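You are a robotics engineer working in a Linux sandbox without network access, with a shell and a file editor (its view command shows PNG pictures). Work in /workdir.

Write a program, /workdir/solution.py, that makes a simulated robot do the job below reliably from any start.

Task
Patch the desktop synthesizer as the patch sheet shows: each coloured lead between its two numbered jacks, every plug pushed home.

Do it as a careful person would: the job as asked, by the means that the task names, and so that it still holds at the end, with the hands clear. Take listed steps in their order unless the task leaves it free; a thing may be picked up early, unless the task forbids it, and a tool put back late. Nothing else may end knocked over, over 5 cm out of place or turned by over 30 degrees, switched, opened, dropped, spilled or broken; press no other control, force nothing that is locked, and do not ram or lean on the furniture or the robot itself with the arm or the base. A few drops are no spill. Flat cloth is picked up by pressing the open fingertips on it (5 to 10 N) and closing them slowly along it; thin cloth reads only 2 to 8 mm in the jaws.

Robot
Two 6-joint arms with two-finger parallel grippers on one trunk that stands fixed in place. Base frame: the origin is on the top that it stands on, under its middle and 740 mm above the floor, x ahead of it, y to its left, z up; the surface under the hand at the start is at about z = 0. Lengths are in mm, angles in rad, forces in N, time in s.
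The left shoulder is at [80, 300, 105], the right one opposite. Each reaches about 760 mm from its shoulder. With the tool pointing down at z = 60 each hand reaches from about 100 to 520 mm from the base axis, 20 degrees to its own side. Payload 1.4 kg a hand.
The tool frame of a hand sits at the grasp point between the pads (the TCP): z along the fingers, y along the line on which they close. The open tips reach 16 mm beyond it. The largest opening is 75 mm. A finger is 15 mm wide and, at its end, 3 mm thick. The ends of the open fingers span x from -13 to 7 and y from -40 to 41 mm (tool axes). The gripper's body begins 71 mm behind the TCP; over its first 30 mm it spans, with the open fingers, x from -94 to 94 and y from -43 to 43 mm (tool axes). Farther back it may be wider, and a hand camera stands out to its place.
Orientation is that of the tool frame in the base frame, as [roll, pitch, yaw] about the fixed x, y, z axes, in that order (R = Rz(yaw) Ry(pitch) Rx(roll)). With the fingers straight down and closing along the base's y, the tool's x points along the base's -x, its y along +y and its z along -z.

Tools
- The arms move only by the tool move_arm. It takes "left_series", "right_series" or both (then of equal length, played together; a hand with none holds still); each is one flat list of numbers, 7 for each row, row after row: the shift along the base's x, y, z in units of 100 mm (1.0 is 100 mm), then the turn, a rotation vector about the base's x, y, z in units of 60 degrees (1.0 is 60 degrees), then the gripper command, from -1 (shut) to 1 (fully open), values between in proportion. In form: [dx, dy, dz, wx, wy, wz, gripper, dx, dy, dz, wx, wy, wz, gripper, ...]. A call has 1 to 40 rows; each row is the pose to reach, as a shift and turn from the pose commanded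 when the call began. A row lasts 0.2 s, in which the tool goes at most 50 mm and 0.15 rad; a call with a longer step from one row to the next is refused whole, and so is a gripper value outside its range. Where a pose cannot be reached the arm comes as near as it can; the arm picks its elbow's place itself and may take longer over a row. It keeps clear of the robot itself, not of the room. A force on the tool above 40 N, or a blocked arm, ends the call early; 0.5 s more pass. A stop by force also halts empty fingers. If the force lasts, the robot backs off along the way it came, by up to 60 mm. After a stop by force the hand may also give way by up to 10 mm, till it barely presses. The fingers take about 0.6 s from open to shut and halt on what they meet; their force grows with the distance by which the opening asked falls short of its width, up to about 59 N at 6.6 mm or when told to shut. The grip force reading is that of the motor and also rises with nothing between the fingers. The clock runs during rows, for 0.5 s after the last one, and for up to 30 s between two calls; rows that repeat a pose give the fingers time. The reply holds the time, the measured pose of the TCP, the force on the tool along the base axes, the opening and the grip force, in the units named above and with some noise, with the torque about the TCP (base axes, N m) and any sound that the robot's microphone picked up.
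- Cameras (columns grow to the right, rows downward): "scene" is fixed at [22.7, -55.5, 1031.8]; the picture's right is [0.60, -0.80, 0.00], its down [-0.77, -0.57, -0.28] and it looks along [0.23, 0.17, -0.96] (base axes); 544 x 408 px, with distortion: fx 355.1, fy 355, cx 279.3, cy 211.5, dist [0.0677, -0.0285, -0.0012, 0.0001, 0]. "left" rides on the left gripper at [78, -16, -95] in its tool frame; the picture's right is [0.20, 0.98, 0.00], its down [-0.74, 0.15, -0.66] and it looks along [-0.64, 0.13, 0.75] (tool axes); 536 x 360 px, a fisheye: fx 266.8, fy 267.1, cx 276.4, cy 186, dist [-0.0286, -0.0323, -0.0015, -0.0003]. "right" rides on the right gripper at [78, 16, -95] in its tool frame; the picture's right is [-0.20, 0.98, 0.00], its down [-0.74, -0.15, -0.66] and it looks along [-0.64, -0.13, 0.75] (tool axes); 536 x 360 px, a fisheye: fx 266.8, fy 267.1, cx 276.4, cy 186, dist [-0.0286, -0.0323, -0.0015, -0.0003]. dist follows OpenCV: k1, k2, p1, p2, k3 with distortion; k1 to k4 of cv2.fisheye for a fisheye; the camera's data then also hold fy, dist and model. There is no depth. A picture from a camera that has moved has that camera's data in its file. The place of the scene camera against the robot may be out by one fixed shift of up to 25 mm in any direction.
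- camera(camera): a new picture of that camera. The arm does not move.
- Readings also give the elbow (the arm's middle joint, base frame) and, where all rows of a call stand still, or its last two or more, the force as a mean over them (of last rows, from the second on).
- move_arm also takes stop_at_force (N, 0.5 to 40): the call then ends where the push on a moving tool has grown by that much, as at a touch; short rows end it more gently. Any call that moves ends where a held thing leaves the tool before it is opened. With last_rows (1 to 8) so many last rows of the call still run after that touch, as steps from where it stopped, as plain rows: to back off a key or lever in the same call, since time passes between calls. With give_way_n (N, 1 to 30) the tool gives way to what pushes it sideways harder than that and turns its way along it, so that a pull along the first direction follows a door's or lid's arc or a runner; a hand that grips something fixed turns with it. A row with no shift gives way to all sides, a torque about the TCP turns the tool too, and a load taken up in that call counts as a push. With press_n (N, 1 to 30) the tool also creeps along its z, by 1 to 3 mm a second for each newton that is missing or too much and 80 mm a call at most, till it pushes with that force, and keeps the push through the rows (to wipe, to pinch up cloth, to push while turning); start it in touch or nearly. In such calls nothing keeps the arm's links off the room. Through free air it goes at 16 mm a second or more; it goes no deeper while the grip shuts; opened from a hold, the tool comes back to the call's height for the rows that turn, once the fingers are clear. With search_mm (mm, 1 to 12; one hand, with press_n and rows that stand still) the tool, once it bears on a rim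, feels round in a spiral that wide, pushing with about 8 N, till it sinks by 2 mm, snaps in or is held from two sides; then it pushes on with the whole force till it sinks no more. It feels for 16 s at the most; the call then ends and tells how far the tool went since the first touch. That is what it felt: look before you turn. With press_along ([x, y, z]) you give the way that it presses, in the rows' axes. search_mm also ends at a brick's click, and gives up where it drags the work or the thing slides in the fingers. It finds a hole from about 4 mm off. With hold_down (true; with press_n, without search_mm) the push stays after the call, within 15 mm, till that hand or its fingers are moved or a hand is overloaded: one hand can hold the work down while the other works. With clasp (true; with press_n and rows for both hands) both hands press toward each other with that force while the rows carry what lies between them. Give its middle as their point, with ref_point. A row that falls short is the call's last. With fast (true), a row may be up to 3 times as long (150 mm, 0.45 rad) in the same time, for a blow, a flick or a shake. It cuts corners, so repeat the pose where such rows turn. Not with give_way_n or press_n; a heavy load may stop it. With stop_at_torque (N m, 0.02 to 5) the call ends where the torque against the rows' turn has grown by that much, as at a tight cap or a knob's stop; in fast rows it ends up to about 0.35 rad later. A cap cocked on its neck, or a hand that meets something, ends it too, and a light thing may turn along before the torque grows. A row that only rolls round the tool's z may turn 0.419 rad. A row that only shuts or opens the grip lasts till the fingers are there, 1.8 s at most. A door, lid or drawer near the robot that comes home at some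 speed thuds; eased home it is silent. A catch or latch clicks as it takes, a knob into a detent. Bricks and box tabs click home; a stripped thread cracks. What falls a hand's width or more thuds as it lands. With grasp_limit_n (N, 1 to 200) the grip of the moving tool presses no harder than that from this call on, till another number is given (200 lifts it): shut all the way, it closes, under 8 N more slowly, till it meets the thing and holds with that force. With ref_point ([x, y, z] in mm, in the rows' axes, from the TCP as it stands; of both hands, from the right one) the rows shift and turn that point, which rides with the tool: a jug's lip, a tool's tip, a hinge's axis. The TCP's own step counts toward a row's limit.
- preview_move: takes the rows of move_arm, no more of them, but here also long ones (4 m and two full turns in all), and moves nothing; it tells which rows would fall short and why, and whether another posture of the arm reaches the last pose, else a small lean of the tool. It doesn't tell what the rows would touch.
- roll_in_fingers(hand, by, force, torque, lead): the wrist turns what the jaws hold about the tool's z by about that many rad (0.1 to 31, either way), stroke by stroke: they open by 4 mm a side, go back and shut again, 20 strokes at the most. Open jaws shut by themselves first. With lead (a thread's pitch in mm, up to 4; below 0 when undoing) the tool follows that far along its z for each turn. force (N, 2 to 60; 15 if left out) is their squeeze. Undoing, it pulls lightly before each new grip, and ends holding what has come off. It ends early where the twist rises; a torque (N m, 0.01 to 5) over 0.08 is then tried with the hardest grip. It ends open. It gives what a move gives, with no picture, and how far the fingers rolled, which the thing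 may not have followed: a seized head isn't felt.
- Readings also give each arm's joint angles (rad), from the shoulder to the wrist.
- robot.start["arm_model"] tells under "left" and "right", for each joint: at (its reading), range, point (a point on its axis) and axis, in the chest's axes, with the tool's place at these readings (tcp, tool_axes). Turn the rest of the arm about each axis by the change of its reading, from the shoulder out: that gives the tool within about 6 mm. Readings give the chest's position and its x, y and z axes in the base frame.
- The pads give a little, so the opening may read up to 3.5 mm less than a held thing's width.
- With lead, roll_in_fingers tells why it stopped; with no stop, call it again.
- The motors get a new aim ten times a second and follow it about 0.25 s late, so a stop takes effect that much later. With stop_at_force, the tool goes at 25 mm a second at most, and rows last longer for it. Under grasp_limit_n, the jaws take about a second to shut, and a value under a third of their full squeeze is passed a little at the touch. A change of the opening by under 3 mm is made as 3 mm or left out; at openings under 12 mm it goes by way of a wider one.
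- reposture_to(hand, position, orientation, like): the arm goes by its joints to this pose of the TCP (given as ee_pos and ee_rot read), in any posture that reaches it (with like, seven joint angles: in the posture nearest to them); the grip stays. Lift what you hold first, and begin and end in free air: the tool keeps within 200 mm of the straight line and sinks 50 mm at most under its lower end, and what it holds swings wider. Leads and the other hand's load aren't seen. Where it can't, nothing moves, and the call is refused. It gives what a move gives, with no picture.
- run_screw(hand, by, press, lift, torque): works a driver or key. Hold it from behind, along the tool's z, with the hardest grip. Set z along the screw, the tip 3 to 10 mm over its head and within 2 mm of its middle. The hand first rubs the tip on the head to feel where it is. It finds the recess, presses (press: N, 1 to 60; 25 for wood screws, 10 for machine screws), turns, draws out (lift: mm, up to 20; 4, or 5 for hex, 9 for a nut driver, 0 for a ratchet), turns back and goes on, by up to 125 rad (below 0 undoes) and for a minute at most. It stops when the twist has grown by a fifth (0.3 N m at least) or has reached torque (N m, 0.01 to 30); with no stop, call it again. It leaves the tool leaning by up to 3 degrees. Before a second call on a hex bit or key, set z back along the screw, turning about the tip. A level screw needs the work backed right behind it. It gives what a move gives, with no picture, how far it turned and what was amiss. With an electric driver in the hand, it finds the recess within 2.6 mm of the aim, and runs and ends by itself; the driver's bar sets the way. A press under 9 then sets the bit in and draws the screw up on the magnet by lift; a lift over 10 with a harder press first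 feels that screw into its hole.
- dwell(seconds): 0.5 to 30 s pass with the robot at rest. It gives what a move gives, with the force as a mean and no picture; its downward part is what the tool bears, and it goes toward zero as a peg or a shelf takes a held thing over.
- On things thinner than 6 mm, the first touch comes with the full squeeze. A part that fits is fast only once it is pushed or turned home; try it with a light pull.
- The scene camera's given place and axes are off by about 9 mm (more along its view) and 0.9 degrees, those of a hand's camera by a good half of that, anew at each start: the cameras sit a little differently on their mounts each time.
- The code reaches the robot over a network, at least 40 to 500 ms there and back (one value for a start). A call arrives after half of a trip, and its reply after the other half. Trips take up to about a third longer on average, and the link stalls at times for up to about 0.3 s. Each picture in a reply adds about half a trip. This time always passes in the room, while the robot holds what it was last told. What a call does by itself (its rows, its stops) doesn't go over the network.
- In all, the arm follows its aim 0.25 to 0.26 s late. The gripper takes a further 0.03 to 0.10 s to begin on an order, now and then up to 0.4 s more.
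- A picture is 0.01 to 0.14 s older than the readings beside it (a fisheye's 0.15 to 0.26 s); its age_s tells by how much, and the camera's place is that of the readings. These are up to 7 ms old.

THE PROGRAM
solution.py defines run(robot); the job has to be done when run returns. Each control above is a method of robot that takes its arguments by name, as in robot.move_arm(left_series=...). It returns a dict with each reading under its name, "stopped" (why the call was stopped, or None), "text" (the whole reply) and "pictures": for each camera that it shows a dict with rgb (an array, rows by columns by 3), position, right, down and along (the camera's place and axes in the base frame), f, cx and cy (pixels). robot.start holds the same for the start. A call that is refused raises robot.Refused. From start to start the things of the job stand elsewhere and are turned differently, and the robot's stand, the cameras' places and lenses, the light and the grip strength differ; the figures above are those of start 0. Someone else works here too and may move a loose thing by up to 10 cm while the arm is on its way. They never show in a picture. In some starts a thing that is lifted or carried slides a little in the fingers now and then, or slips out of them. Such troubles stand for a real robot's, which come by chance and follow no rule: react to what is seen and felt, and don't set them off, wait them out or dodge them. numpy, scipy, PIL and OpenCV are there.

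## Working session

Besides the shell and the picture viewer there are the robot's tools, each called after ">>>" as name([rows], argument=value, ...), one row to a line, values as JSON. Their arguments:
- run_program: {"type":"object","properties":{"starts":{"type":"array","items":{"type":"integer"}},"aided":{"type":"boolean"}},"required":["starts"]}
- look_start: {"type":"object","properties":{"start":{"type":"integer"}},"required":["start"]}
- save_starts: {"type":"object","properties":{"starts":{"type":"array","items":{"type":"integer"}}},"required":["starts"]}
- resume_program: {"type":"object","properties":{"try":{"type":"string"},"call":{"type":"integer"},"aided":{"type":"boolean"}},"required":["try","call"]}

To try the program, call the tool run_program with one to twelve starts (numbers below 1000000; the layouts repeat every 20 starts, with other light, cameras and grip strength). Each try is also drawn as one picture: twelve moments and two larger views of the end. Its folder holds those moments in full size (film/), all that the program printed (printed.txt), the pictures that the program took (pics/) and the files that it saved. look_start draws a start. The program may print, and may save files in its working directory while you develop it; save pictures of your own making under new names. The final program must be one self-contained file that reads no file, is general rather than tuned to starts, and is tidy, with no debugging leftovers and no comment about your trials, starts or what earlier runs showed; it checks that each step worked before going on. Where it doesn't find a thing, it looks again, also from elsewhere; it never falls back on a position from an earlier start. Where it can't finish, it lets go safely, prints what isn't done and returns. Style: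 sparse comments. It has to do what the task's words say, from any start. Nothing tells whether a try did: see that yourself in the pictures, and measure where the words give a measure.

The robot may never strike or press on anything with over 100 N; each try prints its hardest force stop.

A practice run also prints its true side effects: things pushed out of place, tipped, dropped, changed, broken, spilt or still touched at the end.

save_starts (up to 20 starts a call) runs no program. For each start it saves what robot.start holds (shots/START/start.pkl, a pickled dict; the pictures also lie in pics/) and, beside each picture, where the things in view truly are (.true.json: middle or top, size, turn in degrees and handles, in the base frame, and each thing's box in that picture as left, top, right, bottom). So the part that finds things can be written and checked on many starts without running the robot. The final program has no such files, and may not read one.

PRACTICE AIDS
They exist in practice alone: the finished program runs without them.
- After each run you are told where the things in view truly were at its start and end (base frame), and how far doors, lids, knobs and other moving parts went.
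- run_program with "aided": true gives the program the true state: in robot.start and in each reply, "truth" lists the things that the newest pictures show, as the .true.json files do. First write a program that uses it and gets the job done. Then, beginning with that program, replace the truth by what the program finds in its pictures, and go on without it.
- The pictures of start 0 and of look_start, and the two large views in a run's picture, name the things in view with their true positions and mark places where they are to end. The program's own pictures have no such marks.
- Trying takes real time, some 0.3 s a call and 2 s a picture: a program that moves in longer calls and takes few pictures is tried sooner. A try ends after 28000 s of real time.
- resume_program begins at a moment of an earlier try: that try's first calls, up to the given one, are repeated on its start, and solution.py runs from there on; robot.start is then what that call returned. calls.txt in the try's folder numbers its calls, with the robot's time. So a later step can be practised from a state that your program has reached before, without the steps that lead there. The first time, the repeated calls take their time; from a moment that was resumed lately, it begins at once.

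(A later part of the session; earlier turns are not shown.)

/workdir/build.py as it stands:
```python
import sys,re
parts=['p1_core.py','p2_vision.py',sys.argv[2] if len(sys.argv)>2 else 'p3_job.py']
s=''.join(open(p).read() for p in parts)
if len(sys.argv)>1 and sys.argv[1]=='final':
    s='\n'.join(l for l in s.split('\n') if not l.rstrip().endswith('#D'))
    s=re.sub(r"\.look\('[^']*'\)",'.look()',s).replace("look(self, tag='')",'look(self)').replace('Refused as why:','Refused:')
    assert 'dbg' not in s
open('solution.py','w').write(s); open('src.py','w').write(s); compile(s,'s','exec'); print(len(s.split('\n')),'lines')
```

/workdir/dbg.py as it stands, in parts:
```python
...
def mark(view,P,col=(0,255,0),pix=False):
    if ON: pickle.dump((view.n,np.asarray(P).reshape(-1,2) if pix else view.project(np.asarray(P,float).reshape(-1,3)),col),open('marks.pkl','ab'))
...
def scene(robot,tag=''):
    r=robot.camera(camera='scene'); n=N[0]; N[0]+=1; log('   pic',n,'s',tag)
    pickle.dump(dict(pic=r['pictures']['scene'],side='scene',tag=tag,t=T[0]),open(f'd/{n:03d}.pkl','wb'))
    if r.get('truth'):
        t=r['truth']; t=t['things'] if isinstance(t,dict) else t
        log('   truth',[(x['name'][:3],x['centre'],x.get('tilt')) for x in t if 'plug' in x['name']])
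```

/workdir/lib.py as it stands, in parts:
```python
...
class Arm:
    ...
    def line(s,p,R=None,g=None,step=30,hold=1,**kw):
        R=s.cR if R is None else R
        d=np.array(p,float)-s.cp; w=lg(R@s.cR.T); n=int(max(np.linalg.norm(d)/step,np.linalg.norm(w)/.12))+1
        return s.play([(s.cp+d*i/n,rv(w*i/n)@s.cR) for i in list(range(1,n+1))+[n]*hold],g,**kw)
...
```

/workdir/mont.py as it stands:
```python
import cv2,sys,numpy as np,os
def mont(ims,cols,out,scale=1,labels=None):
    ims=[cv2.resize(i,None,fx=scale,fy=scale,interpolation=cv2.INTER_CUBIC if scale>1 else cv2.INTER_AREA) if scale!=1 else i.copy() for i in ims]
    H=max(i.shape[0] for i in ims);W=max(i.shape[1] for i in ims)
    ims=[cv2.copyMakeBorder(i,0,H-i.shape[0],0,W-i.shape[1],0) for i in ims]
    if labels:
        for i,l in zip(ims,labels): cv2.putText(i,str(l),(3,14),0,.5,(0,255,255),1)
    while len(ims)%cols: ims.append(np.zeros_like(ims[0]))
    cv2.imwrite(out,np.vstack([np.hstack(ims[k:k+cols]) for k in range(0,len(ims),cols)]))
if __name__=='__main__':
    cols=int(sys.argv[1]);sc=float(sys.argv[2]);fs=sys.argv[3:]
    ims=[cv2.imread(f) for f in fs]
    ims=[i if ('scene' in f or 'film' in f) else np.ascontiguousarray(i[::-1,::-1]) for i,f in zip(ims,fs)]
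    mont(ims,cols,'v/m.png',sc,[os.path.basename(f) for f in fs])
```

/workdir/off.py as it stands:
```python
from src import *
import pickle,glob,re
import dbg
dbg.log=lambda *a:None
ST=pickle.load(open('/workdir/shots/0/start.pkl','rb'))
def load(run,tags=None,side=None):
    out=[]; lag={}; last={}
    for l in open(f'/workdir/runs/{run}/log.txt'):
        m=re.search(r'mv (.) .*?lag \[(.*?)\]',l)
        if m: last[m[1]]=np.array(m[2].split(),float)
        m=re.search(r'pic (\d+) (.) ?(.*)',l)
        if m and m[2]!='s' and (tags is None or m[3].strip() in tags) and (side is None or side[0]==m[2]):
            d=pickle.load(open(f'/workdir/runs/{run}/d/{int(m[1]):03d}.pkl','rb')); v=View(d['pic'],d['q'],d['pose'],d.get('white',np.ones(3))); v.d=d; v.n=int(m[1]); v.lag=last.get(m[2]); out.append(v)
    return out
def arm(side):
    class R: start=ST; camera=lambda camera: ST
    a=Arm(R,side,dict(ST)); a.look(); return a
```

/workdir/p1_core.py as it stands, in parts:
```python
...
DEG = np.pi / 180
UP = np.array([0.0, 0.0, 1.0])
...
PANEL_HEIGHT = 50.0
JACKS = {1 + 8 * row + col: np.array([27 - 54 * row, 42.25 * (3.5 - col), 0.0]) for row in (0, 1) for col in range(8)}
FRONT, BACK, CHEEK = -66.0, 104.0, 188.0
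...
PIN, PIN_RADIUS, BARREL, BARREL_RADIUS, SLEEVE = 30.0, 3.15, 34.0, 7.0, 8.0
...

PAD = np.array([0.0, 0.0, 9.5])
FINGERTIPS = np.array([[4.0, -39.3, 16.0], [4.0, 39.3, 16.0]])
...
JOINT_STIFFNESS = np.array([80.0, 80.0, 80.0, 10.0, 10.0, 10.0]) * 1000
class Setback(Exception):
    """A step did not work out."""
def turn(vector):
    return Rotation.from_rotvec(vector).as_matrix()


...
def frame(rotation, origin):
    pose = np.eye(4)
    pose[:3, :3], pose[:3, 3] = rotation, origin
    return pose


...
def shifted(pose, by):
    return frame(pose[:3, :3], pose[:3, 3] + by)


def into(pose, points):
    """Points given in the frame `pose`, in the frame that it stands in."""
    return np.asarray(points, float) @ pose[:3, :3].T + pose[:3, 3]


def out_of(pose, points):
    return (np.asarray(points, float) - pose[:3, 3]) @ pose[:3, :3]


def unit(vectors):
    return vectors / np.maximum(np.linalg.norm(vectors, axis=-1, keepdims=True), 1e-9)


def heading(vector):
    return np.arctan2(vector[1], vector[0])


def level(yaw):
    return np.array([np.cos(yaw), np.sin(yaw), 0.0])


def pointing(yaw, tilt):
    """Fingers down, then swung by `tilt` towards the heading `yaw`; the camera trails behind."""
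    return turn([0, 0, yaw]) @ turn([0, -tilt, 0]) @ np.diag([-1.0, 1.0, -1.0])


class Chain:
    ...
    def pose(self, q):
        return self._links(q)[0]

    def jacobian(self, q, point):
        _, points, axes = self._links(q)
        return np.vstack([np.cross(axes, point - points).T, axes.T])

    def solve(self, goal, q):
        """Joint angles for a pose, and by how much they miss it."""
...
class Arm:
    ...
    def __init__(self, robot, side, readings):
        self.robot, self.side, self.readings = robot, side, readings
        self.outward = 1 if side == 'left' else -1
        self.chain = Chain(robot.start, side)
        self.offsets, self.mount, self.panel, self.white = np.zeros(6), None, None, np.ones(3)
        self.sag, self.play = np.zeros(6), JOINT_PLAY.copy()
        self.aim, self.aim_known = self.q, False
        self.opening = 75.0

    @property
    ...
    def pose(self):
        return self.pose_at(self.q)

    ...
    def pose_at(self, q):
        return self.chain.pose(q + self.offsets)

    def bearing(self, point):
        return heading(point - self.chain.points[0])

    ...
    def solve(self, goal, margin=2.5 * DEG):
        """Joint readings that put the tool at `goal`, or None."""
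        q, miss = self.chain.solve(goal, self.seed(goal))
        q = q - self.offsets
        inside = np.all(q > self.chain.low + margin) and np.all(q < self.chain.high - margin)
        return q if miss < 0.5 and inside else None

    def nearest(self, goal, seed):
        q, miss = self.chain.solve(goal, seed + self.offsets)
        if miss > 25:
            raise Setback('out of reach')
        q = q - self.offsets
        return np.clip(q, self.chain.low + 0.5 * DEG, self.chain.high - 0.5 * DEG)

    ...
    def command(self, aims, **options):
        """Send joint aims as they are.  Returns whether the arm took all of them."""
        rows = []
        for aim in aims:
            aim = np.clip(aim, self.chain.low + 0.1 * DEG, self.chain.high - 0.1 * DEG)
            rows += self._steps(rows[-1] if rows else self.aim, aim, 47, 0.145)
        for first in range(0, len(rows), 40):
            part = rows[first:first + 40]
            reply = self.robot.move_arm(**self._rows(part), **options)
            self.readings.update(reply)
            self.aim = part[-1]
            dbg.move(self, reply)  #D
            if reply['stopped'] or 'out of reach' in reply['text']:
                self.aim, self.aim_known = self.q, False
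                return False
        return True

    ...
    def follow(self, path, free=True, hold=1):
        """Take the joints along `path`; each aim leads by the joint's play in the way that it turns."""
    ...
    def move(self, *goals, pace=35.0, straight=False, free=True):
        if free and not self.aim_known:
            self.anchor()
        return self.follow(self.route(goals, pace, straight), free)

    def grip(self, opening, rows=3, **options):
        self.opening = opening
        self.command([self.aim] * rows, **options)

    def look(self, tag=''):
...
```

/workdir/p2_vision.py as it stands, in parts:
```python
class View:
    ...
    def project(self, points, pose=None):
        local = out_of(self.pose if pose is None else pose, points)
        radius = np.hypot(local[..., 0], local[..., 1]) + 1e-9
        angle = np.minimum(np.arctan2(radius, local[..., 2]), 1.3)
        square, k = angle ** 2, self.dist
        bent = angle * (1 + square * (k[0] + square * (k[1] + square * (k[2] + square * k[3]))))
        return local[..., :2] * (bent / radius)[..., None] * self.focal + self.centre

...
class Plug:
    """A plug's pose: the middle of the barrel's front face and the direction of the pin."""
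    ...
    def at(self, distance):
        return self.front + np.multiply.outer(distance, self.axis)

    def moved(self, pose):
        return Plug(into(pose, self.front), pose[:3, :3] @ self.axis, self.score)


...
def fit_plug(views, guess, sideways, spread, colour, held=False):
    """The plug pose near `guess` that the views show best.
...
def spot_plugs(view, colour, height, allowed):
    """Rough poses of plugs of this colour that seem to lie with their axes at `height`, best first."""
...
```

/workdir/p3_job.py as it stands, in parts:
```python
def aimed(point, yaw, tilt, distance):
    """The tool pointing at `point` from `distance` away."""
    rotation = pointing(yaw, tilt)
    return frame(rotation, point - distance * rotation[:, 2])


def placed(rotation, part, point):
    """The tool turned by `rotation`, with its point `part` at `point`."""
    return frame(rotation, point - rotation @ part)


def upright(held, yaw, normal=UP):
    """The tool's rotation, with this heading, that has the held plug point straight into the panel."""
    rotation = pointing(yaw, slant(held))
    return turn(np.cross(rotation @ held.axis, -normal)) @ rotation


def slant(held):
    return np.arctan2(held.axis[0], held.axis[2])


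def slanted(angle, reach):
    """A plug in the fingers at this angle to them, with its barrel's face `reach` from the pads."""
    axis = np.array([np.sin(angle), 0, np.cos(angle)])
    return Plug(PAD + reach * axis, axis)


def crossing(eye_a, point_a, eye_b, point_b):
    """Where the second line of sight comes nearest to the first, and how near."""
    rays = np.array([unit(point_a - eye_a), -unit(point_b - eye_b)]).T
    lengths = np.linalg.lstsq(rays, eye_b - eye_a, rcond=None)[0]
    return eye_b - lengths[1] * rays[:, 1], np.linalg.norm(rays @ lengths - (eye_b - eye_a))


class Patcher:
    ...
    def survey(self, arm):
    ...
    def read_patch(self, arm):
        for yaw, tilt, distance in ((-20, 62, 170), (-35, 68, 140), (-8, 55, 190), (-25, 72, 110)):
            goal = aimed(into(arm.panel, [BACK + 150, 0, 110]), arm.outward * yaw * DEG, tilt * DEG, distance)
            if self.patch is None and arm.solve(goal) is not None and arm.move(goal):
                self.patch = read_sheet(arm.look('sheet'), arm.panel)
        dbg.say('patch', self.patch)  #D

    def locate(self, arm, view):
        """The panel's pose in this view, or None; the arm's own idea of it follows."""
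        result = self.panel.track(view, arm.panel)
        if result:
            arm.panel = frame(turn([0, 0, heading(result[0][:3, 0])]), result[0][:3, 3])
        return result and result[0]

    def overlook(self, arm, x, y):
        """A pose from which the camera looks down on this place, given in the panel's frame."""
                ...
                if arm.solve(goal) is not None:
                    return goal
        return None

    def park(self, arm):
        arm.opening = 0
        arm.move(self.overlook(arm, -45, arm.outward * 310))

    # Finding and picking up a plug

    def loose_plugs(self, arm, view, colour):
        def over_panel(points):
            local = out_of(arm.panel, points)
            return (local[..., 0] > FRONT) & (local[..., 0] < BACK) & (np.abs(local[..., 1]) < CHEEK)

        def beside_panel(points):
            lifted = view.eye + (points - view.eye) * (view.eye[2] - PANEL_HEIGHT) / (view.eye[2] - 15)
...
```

View /workdir/v/m.png

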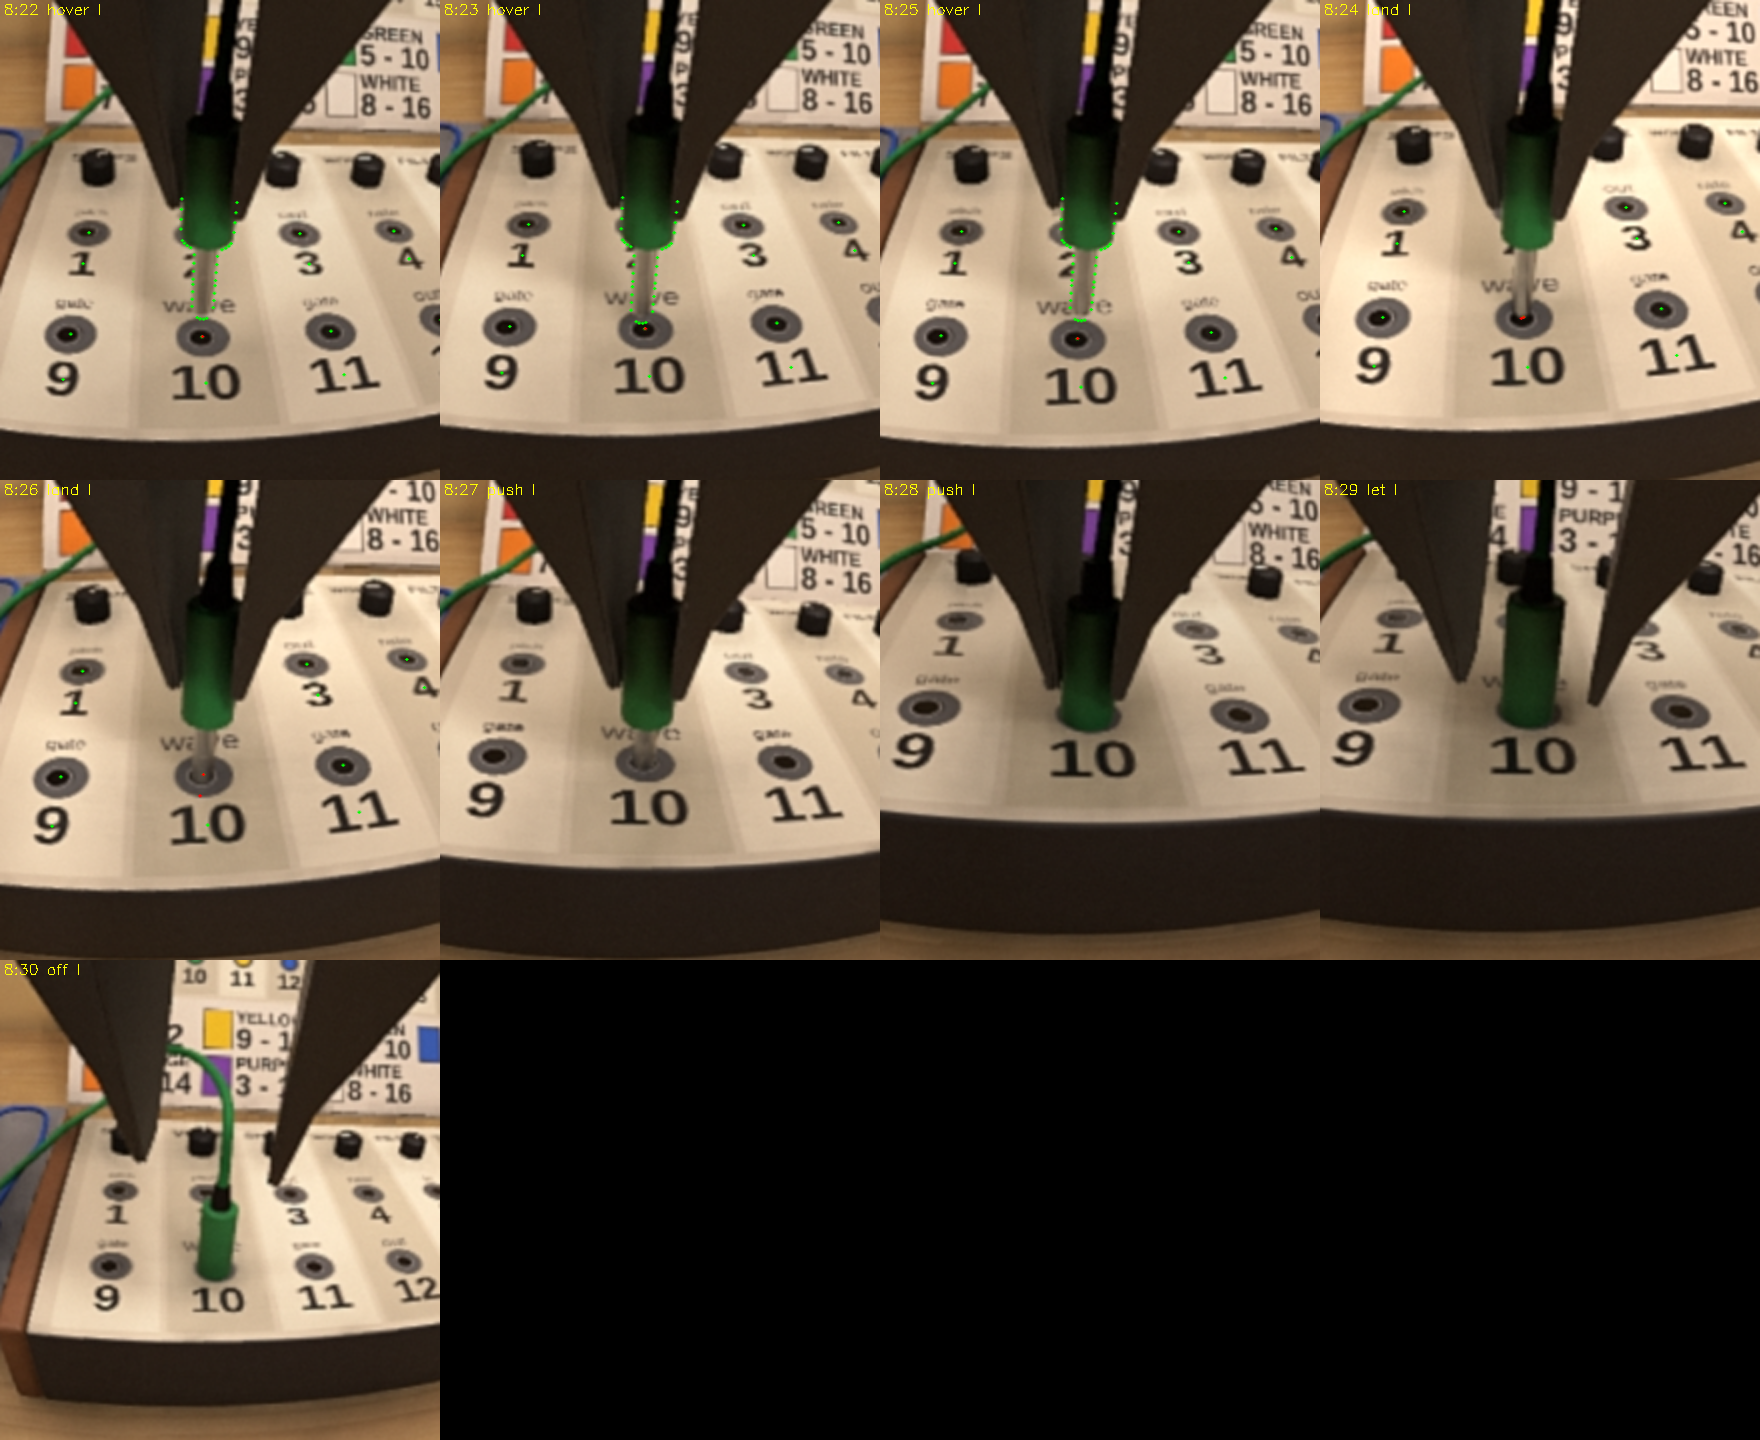

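```bash
cd /workdir; ls runs; grep -n "search_mm" *.py | cut -c1-220; grep -r -h -i -E "search|spiral|felt" runs/*/printed.txt runs/*/log.txt 2>/dev/null | cut -c1-260 | head -20; grep -h -c search_mm runs/*/calls.txt
```

```text
002_start0
003_start0
004_start0
005_start0
006_start0
007_start0
008_start0
009_start0
010_start0
010_start10
010_start4
011_start0
011_start10
011_start13
011_start14
011_start2
011_start3
011_start4
011_start8
012_start0
012_start10
012_start13
012_start2
012_start3
012_start8
013_start0
013_start10
013_start8
search left t 60.4 p [297.3  57.   70.4] err [  1.   -4.9 -47.4] [-0.06 -0.63 -0.71] F [0.2, 0.8, 12.1] w 12.6 0.0 None ['the left tool went since the first touch: [-0.4, -1.3, 0.0]']
search left t 57.4 p [299.6  57.3 114.3] err [ 1.7 -2.6 -2.4] [-0.21 -2.46 -0.73] F [-1.1, 4.6, 11.7] w 12.6 59.2 None ['the left tool went since the first touch: [2.8, -1.1, -1.4]']
0
0
0
0
0
0
0
0
0
0
0
0
0
0
0
0
0
0
0
0
0
0
0
0
0
0
0
0
```

```bash
cd /workdir && grep -E 'held|tip|landed|pic' runs/013_start10/log.txt | sed -n '/hover/,/seek/p' | cut -c1-160 | head -40; python sh.py '013_start10' 6 4 crop=215,215,290,295 hover land
```

```text
[99.9]    pic 21 l hover
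[99.9]    held slant 25.45 side -0.30 reach 18.60 pad [-2.5  0.2 10.7] tip [18.4 -0.1 54.6] score 2.21
[99.9]    tip [-4.8  1.1 18.3] axis [-3.5  1.6]
[101.9]    pic 22 l hover
[101.9]    held slant 30.61 side -1.58 reach 18.34 pad [-3.6  0.4 11.7] tip [21.  -1.  53.3] score 2.40
[101.9]    tip [-1.5  1.5  6. ] axis [-5.5  0.4]
[107.0]    pic 23 l land
[107.0]    landed green 10 [-0.6 -0.1 -0.7] [-3.   4.9  2.3]
[108.3]    pic 24 l hover
[108.3]    held slant 31.68 side -0.23 reach 18.02 pad [-4.3  0.1 12.1] tip [21.  -0.1 53. ] score 2.37
[108.3]    tip [-0.1 -0.1  4.6] axis [-6.2  2. ]
[114.3]    pic 25 l land
[114.3]    landed green 10 [-0.2 -0.2 -0.3] [-1.1  0.6  5.2]
[115.6]    pic 26 l hover
[115.6]    held slant 34.22 side 0.84 reach 18.20 pad [-4.7 -0.1 12.7] tip [22.4  0.6 52.5] score 2.44
[115.6]    tip [-1.   0.   5.6] axis [-8.4  3.8]
[122.4]    pic 27 l land
[122.4]    landed green 10 [-0.8  0.5 -0.4] [-3.   4.2  3.1]
[123.7]    pic 28 l hover
[123.7]    held slant 35.54 side 1.13 reach 18.48 pad [-5.2 -0.1 13.2] tip [23.   0.8 52.7] score 2.51
[123.7]    tip [-0.6  0.1  4.9] axis [-9.5  4.6]
[126.5]    pic 29 l land
[126.5]    landed green 10 [-0.4  0.7 -0.8] [-2.8  3.4  2.4]
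[127.8]    pic 30 l hover
[127.8]    held slant 37.79 side 0.96 reach 18.38 pad [-5.7 -0.1 14. ] tip [23.9  0.7 52.2] score 2.44
[127.8]    tip [-0.9  0.   5.2] axis [-11.6   5.2]
[130.5]    pic 31 l land
[130.5]    landed green 10 [-0.6  0.5 -0.7] [-1.9  3.4  3.1]
[138.7]    pic 32 r seek
```

View /workdir/v/m.png

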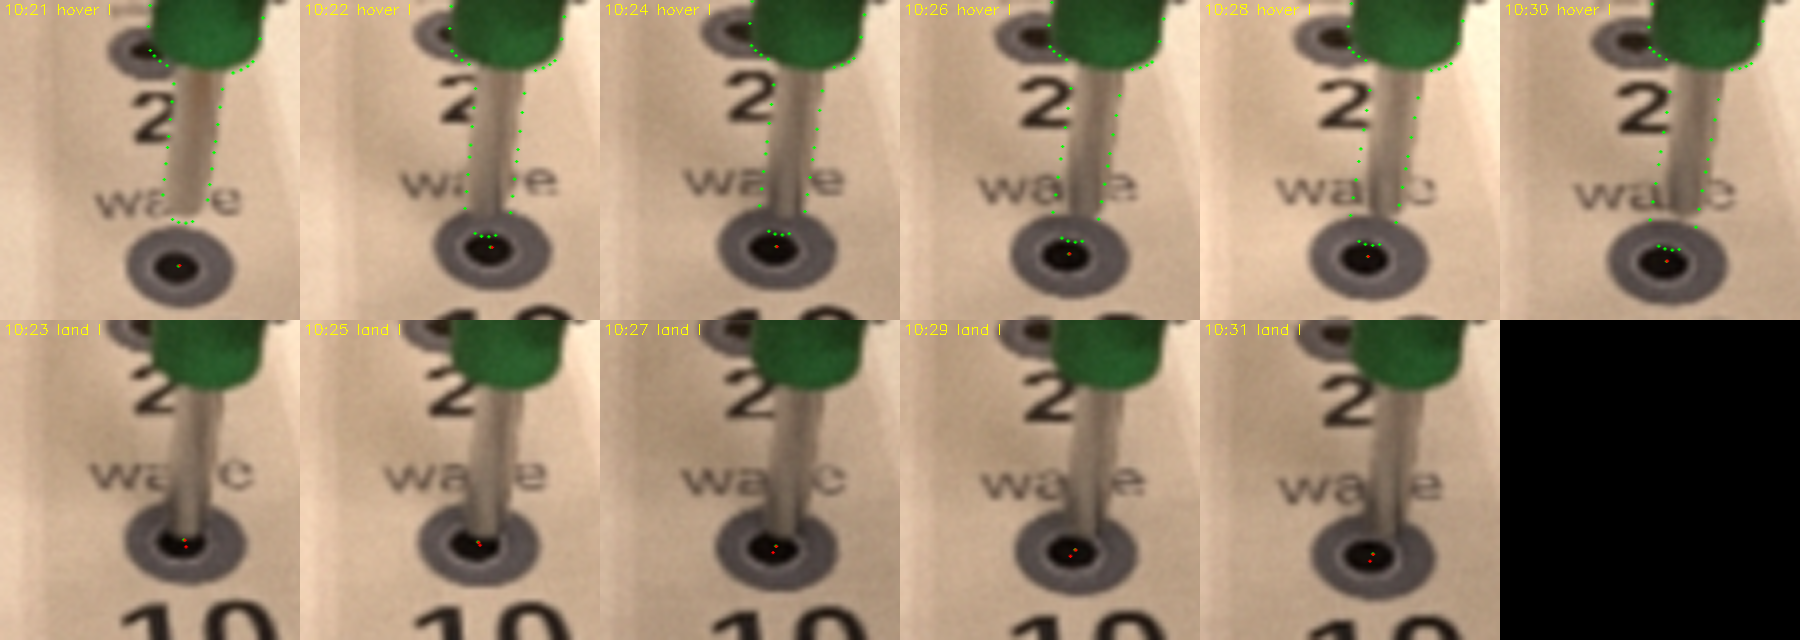

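```bash
cd /workdir && cat > /tmp/lim.py <<'E'
import sys; sys.path.insert(0,'/workdir')
from off import *
a=arm('left'); print(np.degrees(a.chain.low),np.degrees(a.chain.high))
for xy in ((240,300),(240,150),(240,0),(300,-100),(330,250),(160,300),(400,300)):
    row=[]
    for tilt in (-10,0,10,20,30,40,50):
        p=np.array([*xy,0.]); zs=[z for z in range(20,420,5) if a.solve(frame(pointing(a.bearing(p),tilt*DEG),p+z*UP)) is not None]
        row.append((min(zs),max(zs)) if zs else None)
    print(xy,row)
import pickle,glob
for s in ('left','right'):
    R=[]
    for f in sorted(glob.glob(f'runs/01[123]*/tips_{s}.pkl')):
        tips,m0,m1=pickle.load(open(f,'rb')); R.append(tips.ravel()) if tips is not None else print('none',f)
    print(s,np.mean(R,0),np.std(R,0),len(R))
E
python /tmp/lim.py
```

```text
[-148.  -88.    2.  -88.    2. -118.] [173. 118. 175.  88. 178. 118.]
(240, 300) [(20, 135), (20, 165), (20, 195), (20, 230), (20, 270), (20, 315), (20, 365)]
(240, 150) [(20, 130), (20, 165), (20, 205), (20, 245), (20, 290), (20, 335), (20, 385)]
(240, 0) [(20, 80), (20, 135), (20, 190), (20, 240), (20, 290), (20, 340), (20, 390)]
(300, -100) [None, None, (20, 100), (20, 175), (20, 235), (20, 290), (20, 340)]
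(330, 250) [(20, 120), (20, 160), (20, 205), (20, 250), (20, 295), (20, 345), (20, 395)]
(160, 300) [(20, 120), (20, 135), (20, 155), (20, 175), (20, 210), (35, 245), (110, 300)]
(400, 300) [(20, 85), (20, 140), (20, 190), (20, 240), (20, 295), (20, 345), (20, 395)]
left [198.5 140.  353.6 165.8] [10.1  3.   3.7  2.1] 3
right [206.3 166.4 353.7 140.9] [1.2 1.8 5.6 1.6] 3
```

```bash
cd /workdir && cp p3_job.py old_p3_013.py && python - <<'E'
s=open('p1_core.py').read()
s=s.replace("PAD = np.array([0.0, 0.0, 9.5])","PAD = np.array([-0.5, 0.0, 10.0])")
s=s.replace('''    def grip(self, opening, rows=3, **options):''','''    def raised(self, pose, by):
        """`pose` lifted, with the fingers swung forward as far as the wrist needs for that."""
        across = np.cross(level(self.bearing(pose[:3, 3])), UP)
        for lean in np.arange(0, 60, 5) * DEG:
            goal = frame(turn(lean * across) @ pose[:3, :3], pose[:3, 3] + by * UP)
            if self.solve(goal) is not None:
                return goal
        return pose

    def rise(self, height):
        """Straight up, if the tool is lower than this."""
        if self.pose[2, 3] < height:
            self.move(self.raised(self.pose, height - self.pose[2, 3]), straight=True, pace=25, free=False)

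    def insist(self, goal):
        """Lean on whatever has kept the tool short of `goal`."""
        target = self.nearest(goal, self.q)
        for _ in range(2):
            self.command(list(np.linspace(self.aim, self.aim + 0.8 * (target - self.q), 4)[1:]))

    def grip(self, opening, rows=3, **options):''')
s=s.replace("self.opening = 75.0\n","self.opening, self.snapped = 75.0, False\n")
s=s.replace("            self.aim = part[-1]\n","            self.aim = part[-1]\n            self.snapped |= 'snap' in reply['text']\n")
open('p1_core.py','w').write(s)

s=open('p3_job.py').read()
a=s.index("    # Finding and picking up a plug")
head=s[:a]
tail='''    def sort_leads(self):
        """Pairs of an arm and a colour that lies on its side, those next to the synthesizer first."""
        found = {}
        for arm in self.arms:
            view = arm.look('mat')
            for colour in self.patch:
                plugs = self.loose_plugs(arm, view, colour)[:2]
                if plugs:
                    distance = np.mean([abs(out_of(arm.panel, plug.middle)[1]) for plug in plugs])
                    found.setdefault(colour, []).append((sum(plug.score for plug in plugs), distance, arm.side, arm))
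        leads = []
        for colour, jacks in self.patch.items():
            nearer = self.arms[int(sum(JACKS[jack][1] for jack in jacks) < 0)]
            _, distance, _, arm = max(found.get(colour, [(0, np.inf, '', nearer)]))
            leads.append((distance, colour, arm))
        return [(arm, colour) for _, colour, arm in sorted(leads)]

    # Finding and picking up a plug

    def loose_plugs(self, arm, view, colour):
        def over_panel(points):
            local = out_of(arm.panel, points)
            return (local[..., 0] > FRONT) & (local[..., 0] < BACK) & (np.abs(local[..., 1]) < CHEEK)

        def beside_panel(points):
            lifted = view.eye + (points - view.eye) * (view.eye[2] - PANEL_HEIGHT) / (view.eye[2] - 15)
            return ~over_panel(lifted) & (out_of(arm.panel, points)[..., 0] < BACK + 130)

        standing = [view.project(into(arm.panel, JACKS[jack] + 17 * UP))
                    for jack, name in self.seated.items() if name == colour]
        plugs = []
        for height, allowed in ((15, beside_panel), (PANEL_HEIGHT + BARREL_RADIUS, over_panel)):
            for rough in spot_plugs(view, colour, height, allowed):
                if all(np.linalg.norm(view.project(rough.middle) - pixel) > 16 for pixel in standing):
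                    spread = np.array([4, 3, 3, 4 * DEG, 7 * DEG])
                    plug = fit_plug([view], rough, np.cross(UP, rough.axis), spread, colour)
                    plug.front += (plug.middle - view.eye) * (height - plug.middle[2]) / (plug.middle - view.eye)[2]
                    if plug.score > 1.6: dbg.log('   plug', colour, out_of(arm.panel, plug.middle), int(np.degrees(heading(-plug.axis))), float(rough.score), float(plug.score))  #D
                    if plug.score > (2.45 if colour == 'white' else 1.85):
                        plugs.append(plug)
        plugs.sort(key=lambda plug: -plug.score)
        return [plug for index, plug in enumerate(plugs)
                if all(np.linalg.norm(plug.middle - better.middle) > 14 for better in plugs[:index])]

    def find(self, arm, colour):
        side = arm.outward
        arm.opening = 0
        for x, y in ((-45, 300), (-30, 400), (-30, 190), (60, 300), (-110, 230), (-10, 60), (-120, 60)):
            goal = self.overlook(arm, x, side * y)
            if goal is not None and arm.move(goal):
                view = arm.look('seek')
                plugs = self.loose_plugs(arm, view, colour)
                if plugs:
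                    return view, plugs
        raise Setback('not found')

    def grasp_pose(self, arm, plug):
        point = plug.at(-self.GRIP)
        for lean in (25, 20, 15, 8, 0, -10):
            grasp = placed(pointing(heading(-plug.axis), -lean * DEG), PAD, point)
            if arm.solve(grasp) is not None and arm.solve(shifted(grasp, 38 * UP)) is not None:
                return grasp
        raise Setback('the plug lies out of reach')

    def pick(self, arm, colour, view, plug):
        arm.opening = 30
        arm.move(shifted(self.grasp_pose(arm, plug), 38 * UP))
        near = arm.look('near')
        seen = fit_plug([near], plug, np.cross(UP, plug.axis), np.array([4, 3, 3, 4 * DEG, 4 * DEG]), colour)
        middle, gap = crossing(view.eye, plug.middle, near.eye, seen.middle)
        dbg.log('   near', seen.middle, seen.axis, float(seen.score), 'cross', middle, float(gap))  #D
        if seen.score < 1.7:
            raise Setback('the plug is no longer there')
        middle = near.eye + (seen.middle - near.eye) * (plug.middle[2] - near.eye[2]) / (seen.middle - near.eye)[2]
        axis = unit(seen.axis * [1, 1, 0])
        plug = Plug(middle + BARREL / 2 * axis, axis)
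        grasp = self.grasp_pose(arm, plug)
        arm.move(shifted(grasp, 16 * UP), straight=True, pace=15)
        for depth in (4, 8, 12, 16):
            arm.move(shifted(grasp, -depth * UP), straight=True, pace=8, free=False)
            dbg.log('   down', depth, arm.pose[:3, 3] - grasp[:3, 3])  #D
            if arm.pose[2, 3] > grasp[2, 3] - depth + 2.5:
                break
        arm.grip(0, rows=4, grasp_limit_n=200)
        if not 10 < arm.width < 16:
            raise Setback('the grasp missed')
        held = plug.moved(np.linalg.inv(arm.pose))
        arm.rise(arm.pose[2, 3] + 40)
        return self.in_hand(arm, arm.look('held'), colour, held, 6)

    def in_hand(self, arm, view, colour, guess, doubt):
        """The held plug in the tool's frame."""
        tool, guess = arm.pose_at(view.q), slanted(slant(guess), reach(guess))
        spread = np.array([3, 1.0, 1.2, doubt * DEG, 1.2 * DEG])
        held = fit_plug([view], guess.moved(tool), tool[:3, 1], spread, colour, held=True).moved(np.linalg.inv(tool))
        dbg.log('   held', 'slant', float(np.degrees(slant(held))), 'side', float(np.degrees(held.axis[1])), 'reach', float(reach(held)), 'pad', held.at(-reach(held)), 'tip', held.tip, 'score', float(held.score))  #D
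        if not 10 < arm.width < 16 or held.score < 1.2:
            raise Setback('the plug slipped')
        return held

    def lay_down(self, arm):
        """Put a held plug back beside the synthesizer, and lift the open hand clear."""
        if arm.opening == 0 and arm.width > 3:
            point = into(arm.panel, [-40, arm.outward * 270, -35])
            rest = placed(pointing(-arm.outward * 20 * DEG, -25 * DEG), PAD, point + 30 * UP)
            arm.rise(150)
            arm.move(arm.raised(rest, 70), rest)
        arm.grip(30, grasp_limit_n=200)
        arm.rise(150)

    # Standing the plug up in the fingers

    def approach(self, arm, jack, held):
        """A heading with which the arm can push the held plug into the jack, or None."""
        hole = into(arm.panel, JACKS[jack])
        for share in (0.3, 0.55, 0.8, 1.0, 0.0):
            yaw = share * arm.bearing(hole)
            poses = [placed(upright(held, yaw), held.tip, hole + height * UP) for height in (25, -PIN)]
            if all(arm.solve(pose, 5 * DEG) is not None for pose in poses):
                return yaw
        return None

    def stand_up(self, arm, colour, jack, held):
        angles = [angle for angle in np.arange(15, 50, 5) * DEG
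                  if self.approach(arm, jack, slanted(angle - 4 * DEG, reach(held))) is not None]
        if not angles:
            raise Setback('the jack is out of reach')
        for _ in range(3):
            if slant(held) > angles[0] + 13 * DEG:
                held = self.pivot(arm, colour, held, angles[0])
        if slant(held) > angles[0] + 18 * DEG:
            raise Setback('the plug would not stand up')
        return held

    def pivot(self, arm, colour, held, tilt):
        """Hold the plug lightly and swing the hand round its tip, which rests against the cheek."""
        length, leans = reach(held) + PIN, np.linspace(slant(held) - tilt, 0, 7)

        def sweep(x, oblique):
            normal = arm.panel[:3, 1] * arm.outward
            yaw = heading(normal) - arm.outward * oblique
            foot = into(arm.panel, [x, arm.outward * (CHEEK + PIN_RADIUS), -22])
            poses = [placed(pointing(yaw, tilt), PAD, foot + length * (np.sin(lean) * level(yaw) + np.cos(lean) * UP)
                            + 3 * part * UP - (4 + 4 * part) * level(yaw))
                     for lean, part in zip(leans, np.linspace(0, 1, 7))]
            return shifted(poses[0], 14 * normal), poses, normal

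        options = [(x, oblique * DEG) for oblique in (15, 25, 35, 45) for x in (-30, 10, 50)]
        for option in options:
            ready, poses, normal = sweep(*option)
            if all(arm.solve(pose, 4 * DEG) is not None for pose in (shifted(ready, 35 * UP), poses[0], poses[-1])):
                break
        else:
            raise Setback('the cheek is out of reach')
        dbg.log('pivot', option[0], float(np.degrees(option[1])), float(np.degrees(tilt)))  #D
        arm.move(shifted(ready, 35 * UP))
        self.locate(arm, arm.look('cheek'))
        ready, poses, normal = sweep(*option)
        arm.move(ready, straight=True, pace=20)
        arm.grip(0, rows=2, grasp_limit_n=3)
        arm.move(*poses, straight=True, pace=7, free=False)
        arm.insist(poses[-1])
        arm.grip(0, rows=2, grasp_limit_n=200)
        arm.move(shifted(arm.pose, 8 * normal + 8 * UP), shifted(arm.pose, 10 * normal + 45 * UP),
                 straight=True, pace=20, free=False)
        return self.in_hand(arm, arm.look('stood'), colour, slanted(tilt + 5 * DEG, reach(held)), 9)

    # Plugging in

    def landing(self, arm, q, held, panel):
        """How far the shoulder must drop to bring the tip to the panel, and where it lands in the panel's frame."""
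        drop = 0.0
        for _ in range(3):
            there = q + drop * np.eye(6)[1]
            tip = into(arm.pose_at(there), held.tip)
            way = arm.chain.jacobian(there + arm.offsets, tip)[:3, 1] @ panel[:3, :3]
            drop -= out_of(panel, tip)[2] / way[2]
        return drop, out_of(panel, into(arm.pose_at(q + drop * np.eye(6)[1]), held.tip)), -way[2]

    def line_up(self, arm, held, panel, target):
        """Trim the wrist till lowering the shoulder alone would land the tip on the target."""
        for _ in range(6):
            miss = (target - self.landing(arm, arm.q, held, panel)[1])[:2]
            if np.linalg.norm(miss) < 0.6:
                break
            trims = np.eye(6)[3:5] * 0.01
            effects = np.array([(self.landing(arm, arm.q + trim, held, panel)[1] - target)[:2] + miss
                                for trim in trims])
            arm.follow([arm.q + np.linalg.solve(effects.T, miss) @ trims], hold=0)
        dbg.log('   miss', miss, _)  #D

    def sight_panel(self, arm, tag):
        view = arm.look(tag)
        panel = self.locate(arm, view)
        if panel is None:
            raise Setback('the panel is hidden')
        return view, panel

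    def plug_in(self, arm, colour, jack, held):
        yaw = self.approach(arm, jack, held)
        if yaw is None:
            raise Setback('the jack is out of reach')

        def over(panel, offset):
            return placed(upright(held, yaw, panel[:3, 2]), held.tip, into(panel, JACKS[jack] + offset))

        def tip_offset(panel):
            return out_of(panel, into(arm.pose, held.tip)) - JACKS[jack]

        # Between two columns the panel is blank, so that the pin's end shows clearly against it.
        side = -arm.outward if jack - arm.outward in self.seated else arm.outward
        blank = np.array([4, side * 21, 0]) + 16 * (UP - level(yaw))
        arm.move(arm.raised(arm.pose, 25), arm.raised(over(arm.panel, blank), 60), over(arm.panel, blank))
        for shifts in ([(0, 0), (0, 0), (1.5, 0), (-1.5, 0)], [(0, 0), (0, 0), (0, 1.5), (0, -1.5)]):
            view, panel = self.sight_panel(arm, 'show')
            held = self.in_hand(arm, view, colour, held, 4)
            arm.move(over(panel, 12 * UP), over(panel, 7 * UP), straight=True, pace=12)
            for shift in shifts:
                panel = self.sight_panel(arm, 'hover')[1]
                self.line_up(arm, held, panel, JACKS[jack] + [*shift, 0])
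                drop, _, lever = self.landing(arm, arm.q, held, panel)
                shoulder = np.eye(6)[1] / lever
                arm.follow(list(arm.q + np.outer(np.linspace(0.3, 1, 4) * (drop * lever + 9), shoulder)), free=False)
                if tip_offset(panel)[2] < -3:
                    arm.follow([arm.q + 6 * shoulder], free=False)
                view, panel = self.sight_panel(arm, 'land')
                dbg.log('landed', colour, jack, tip_offset(panel), arm.force); dbg.mark(view, [into(panel, JACKS[jack]), into(arm.pose, held.tip)], (255, 0, 0))  #D
                if tip_offset(panel)[2] < -7:
                    return self.push_home(arm, jack, held, panel, yaw)
                # The tip rests on the panel, which tells how far from the camera it really is.
                eye, height = arm.mount[:3, 3], out_of(panel, view.eye)[2]
                held = Plug(held.front + (held.tip - eye) * (height / (height - tip_offset(panel)[2]) - 1), held.axis)
                dbg.log('   fixed', tip_offset(panel))  #D
                arm.follow([arm.q - 8 * shoulder], free=False)
            arm.move(over(panel, 14 * UP), over(panel, blank), straight=True, pace=12)
        raise Setback('the pin did not find the hole')

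    def push_home(self, arm, jack, held, panel, yaw):
        """Push straight down the jack; the soft joints are preloaded for each force, so that the tool keeps its line."""
        arm.snapped = False
        for force in (3, 8, 13, 18, 22, 26, 30, 34):
            depth = out_of(panel, into(arm.pose, held.tip))[2]
            tip = into(panel, JACKS[jack] + max(depth - 10, -PIN - 5) * UP)
            q = arm.nearest(placed(upright(held, yaw, panel[:3, 2]), held.tip, tip), arm.q)
            load = arm.chain.jacobian(q + arm.offsets, tip)[:3].T @ (-force * panel[:3, 2])
            aim = q + arm.sag + np.sign(q - arm.q) * arm.play + load / JOINT_STIFFNESS
            arm.command(list(np.linspace(arm.aim, aim, 4)[1:]))
            dbg.log('   push', force, out_of(panel, into(arm.pose, held.tip)) - JACKS[jack], arm.force)  #D
            if arm.snapped:
                break
        arm.command([arm.q + arm.sag] * 2)
        arm.grip(30)
        arm.look('let')  #D
        arm.move(shifted(arm.pose, 30 * UP - 12 * level(yaw)), arm.raised(shifted(arm.pose, -45 * level(yaw)), 85),
                 straight=True, pace=25, free=False)
        return arm.snapped

    def connect(self, arm, colour, jack):
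        view, plugs = self.find(arm, colour)
        plug = min(plugs[:2], key=lambda plug: plug.middle[0] * self.first)
        dbg.log('PICK', colour, jack, out_of(arm.panel, plug.middle), int(np.degrees(heading(-plug.axis))))  #D
        held = self.pick(arm, colour, view, plug)
        held = self.stand_up(arm, colour, jack, held)
        snapped = self.plug_in(arm, colour, jack, held)
        self.seated[jack] = colour
        dbg.say('IN', colour, jack, snapped)  #D

    def run(self):
        self.first = 1 if int(self.robot.start['left_ee_pos'][0] * 10) % 2 else -1  #D
        dbg.say('first', self.first)  #D
        for arm in self.arms:
            arm.move(aimed(np.array([275, arm.outward * 320, 20]), 0, 10 * DEG, 150))
        for arm in self.arms:
            self.survey(arm)
            self.read_patch(arm)
            self.park(arm)
        for arm, colour in self.sort_leads():
            for jack in sorted(self.patch[colour], key=lambda jack: -arm.outward * JACKS[jack][1]):
                for _ in range(2):
                    try:
                        self.connect(arm, colour, jack)
                        break
                    except Setback as why:
                        dbg.say('SETBACK', colour, jack, why); dbg.scene(self.robot, 'setback')  #D
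                        self.lay_down(arm)
                arm.opening = 0  #D
                self.park(arm)
                dbg.scene(self.robot, f'{colour}{jack}')  #D


def run(robot):
    Patcher(robot).run()
'''
head=head.replace('''def slanted(angle, reach):
    """A plug in the fingers at this angle to them, with its barrel's face `reach` from the pads."""
    axis = np.array([np.sin(angle), 0, np.cos(angle)])
    return Plug(PAD + reach * axis, axis)
''','''def reach(held):
    return (held.front - PAD) @ held.axis


def slanted(angle, distance):
    """A plug in the fingers at this angle to them, with its barrel's face this far from the pads."""
    axis = np.array([np.sin(angle), 0, np.cos(angle)])
    return Plug(PAD + distance * axis, axis)
''').replace("dbg.say('patch'","dbg.log('patch'")
open('p3_job.py','w').write(head+tail)
E
python build.py dev && python -c "import solution"
```

```text
1075 lines
```

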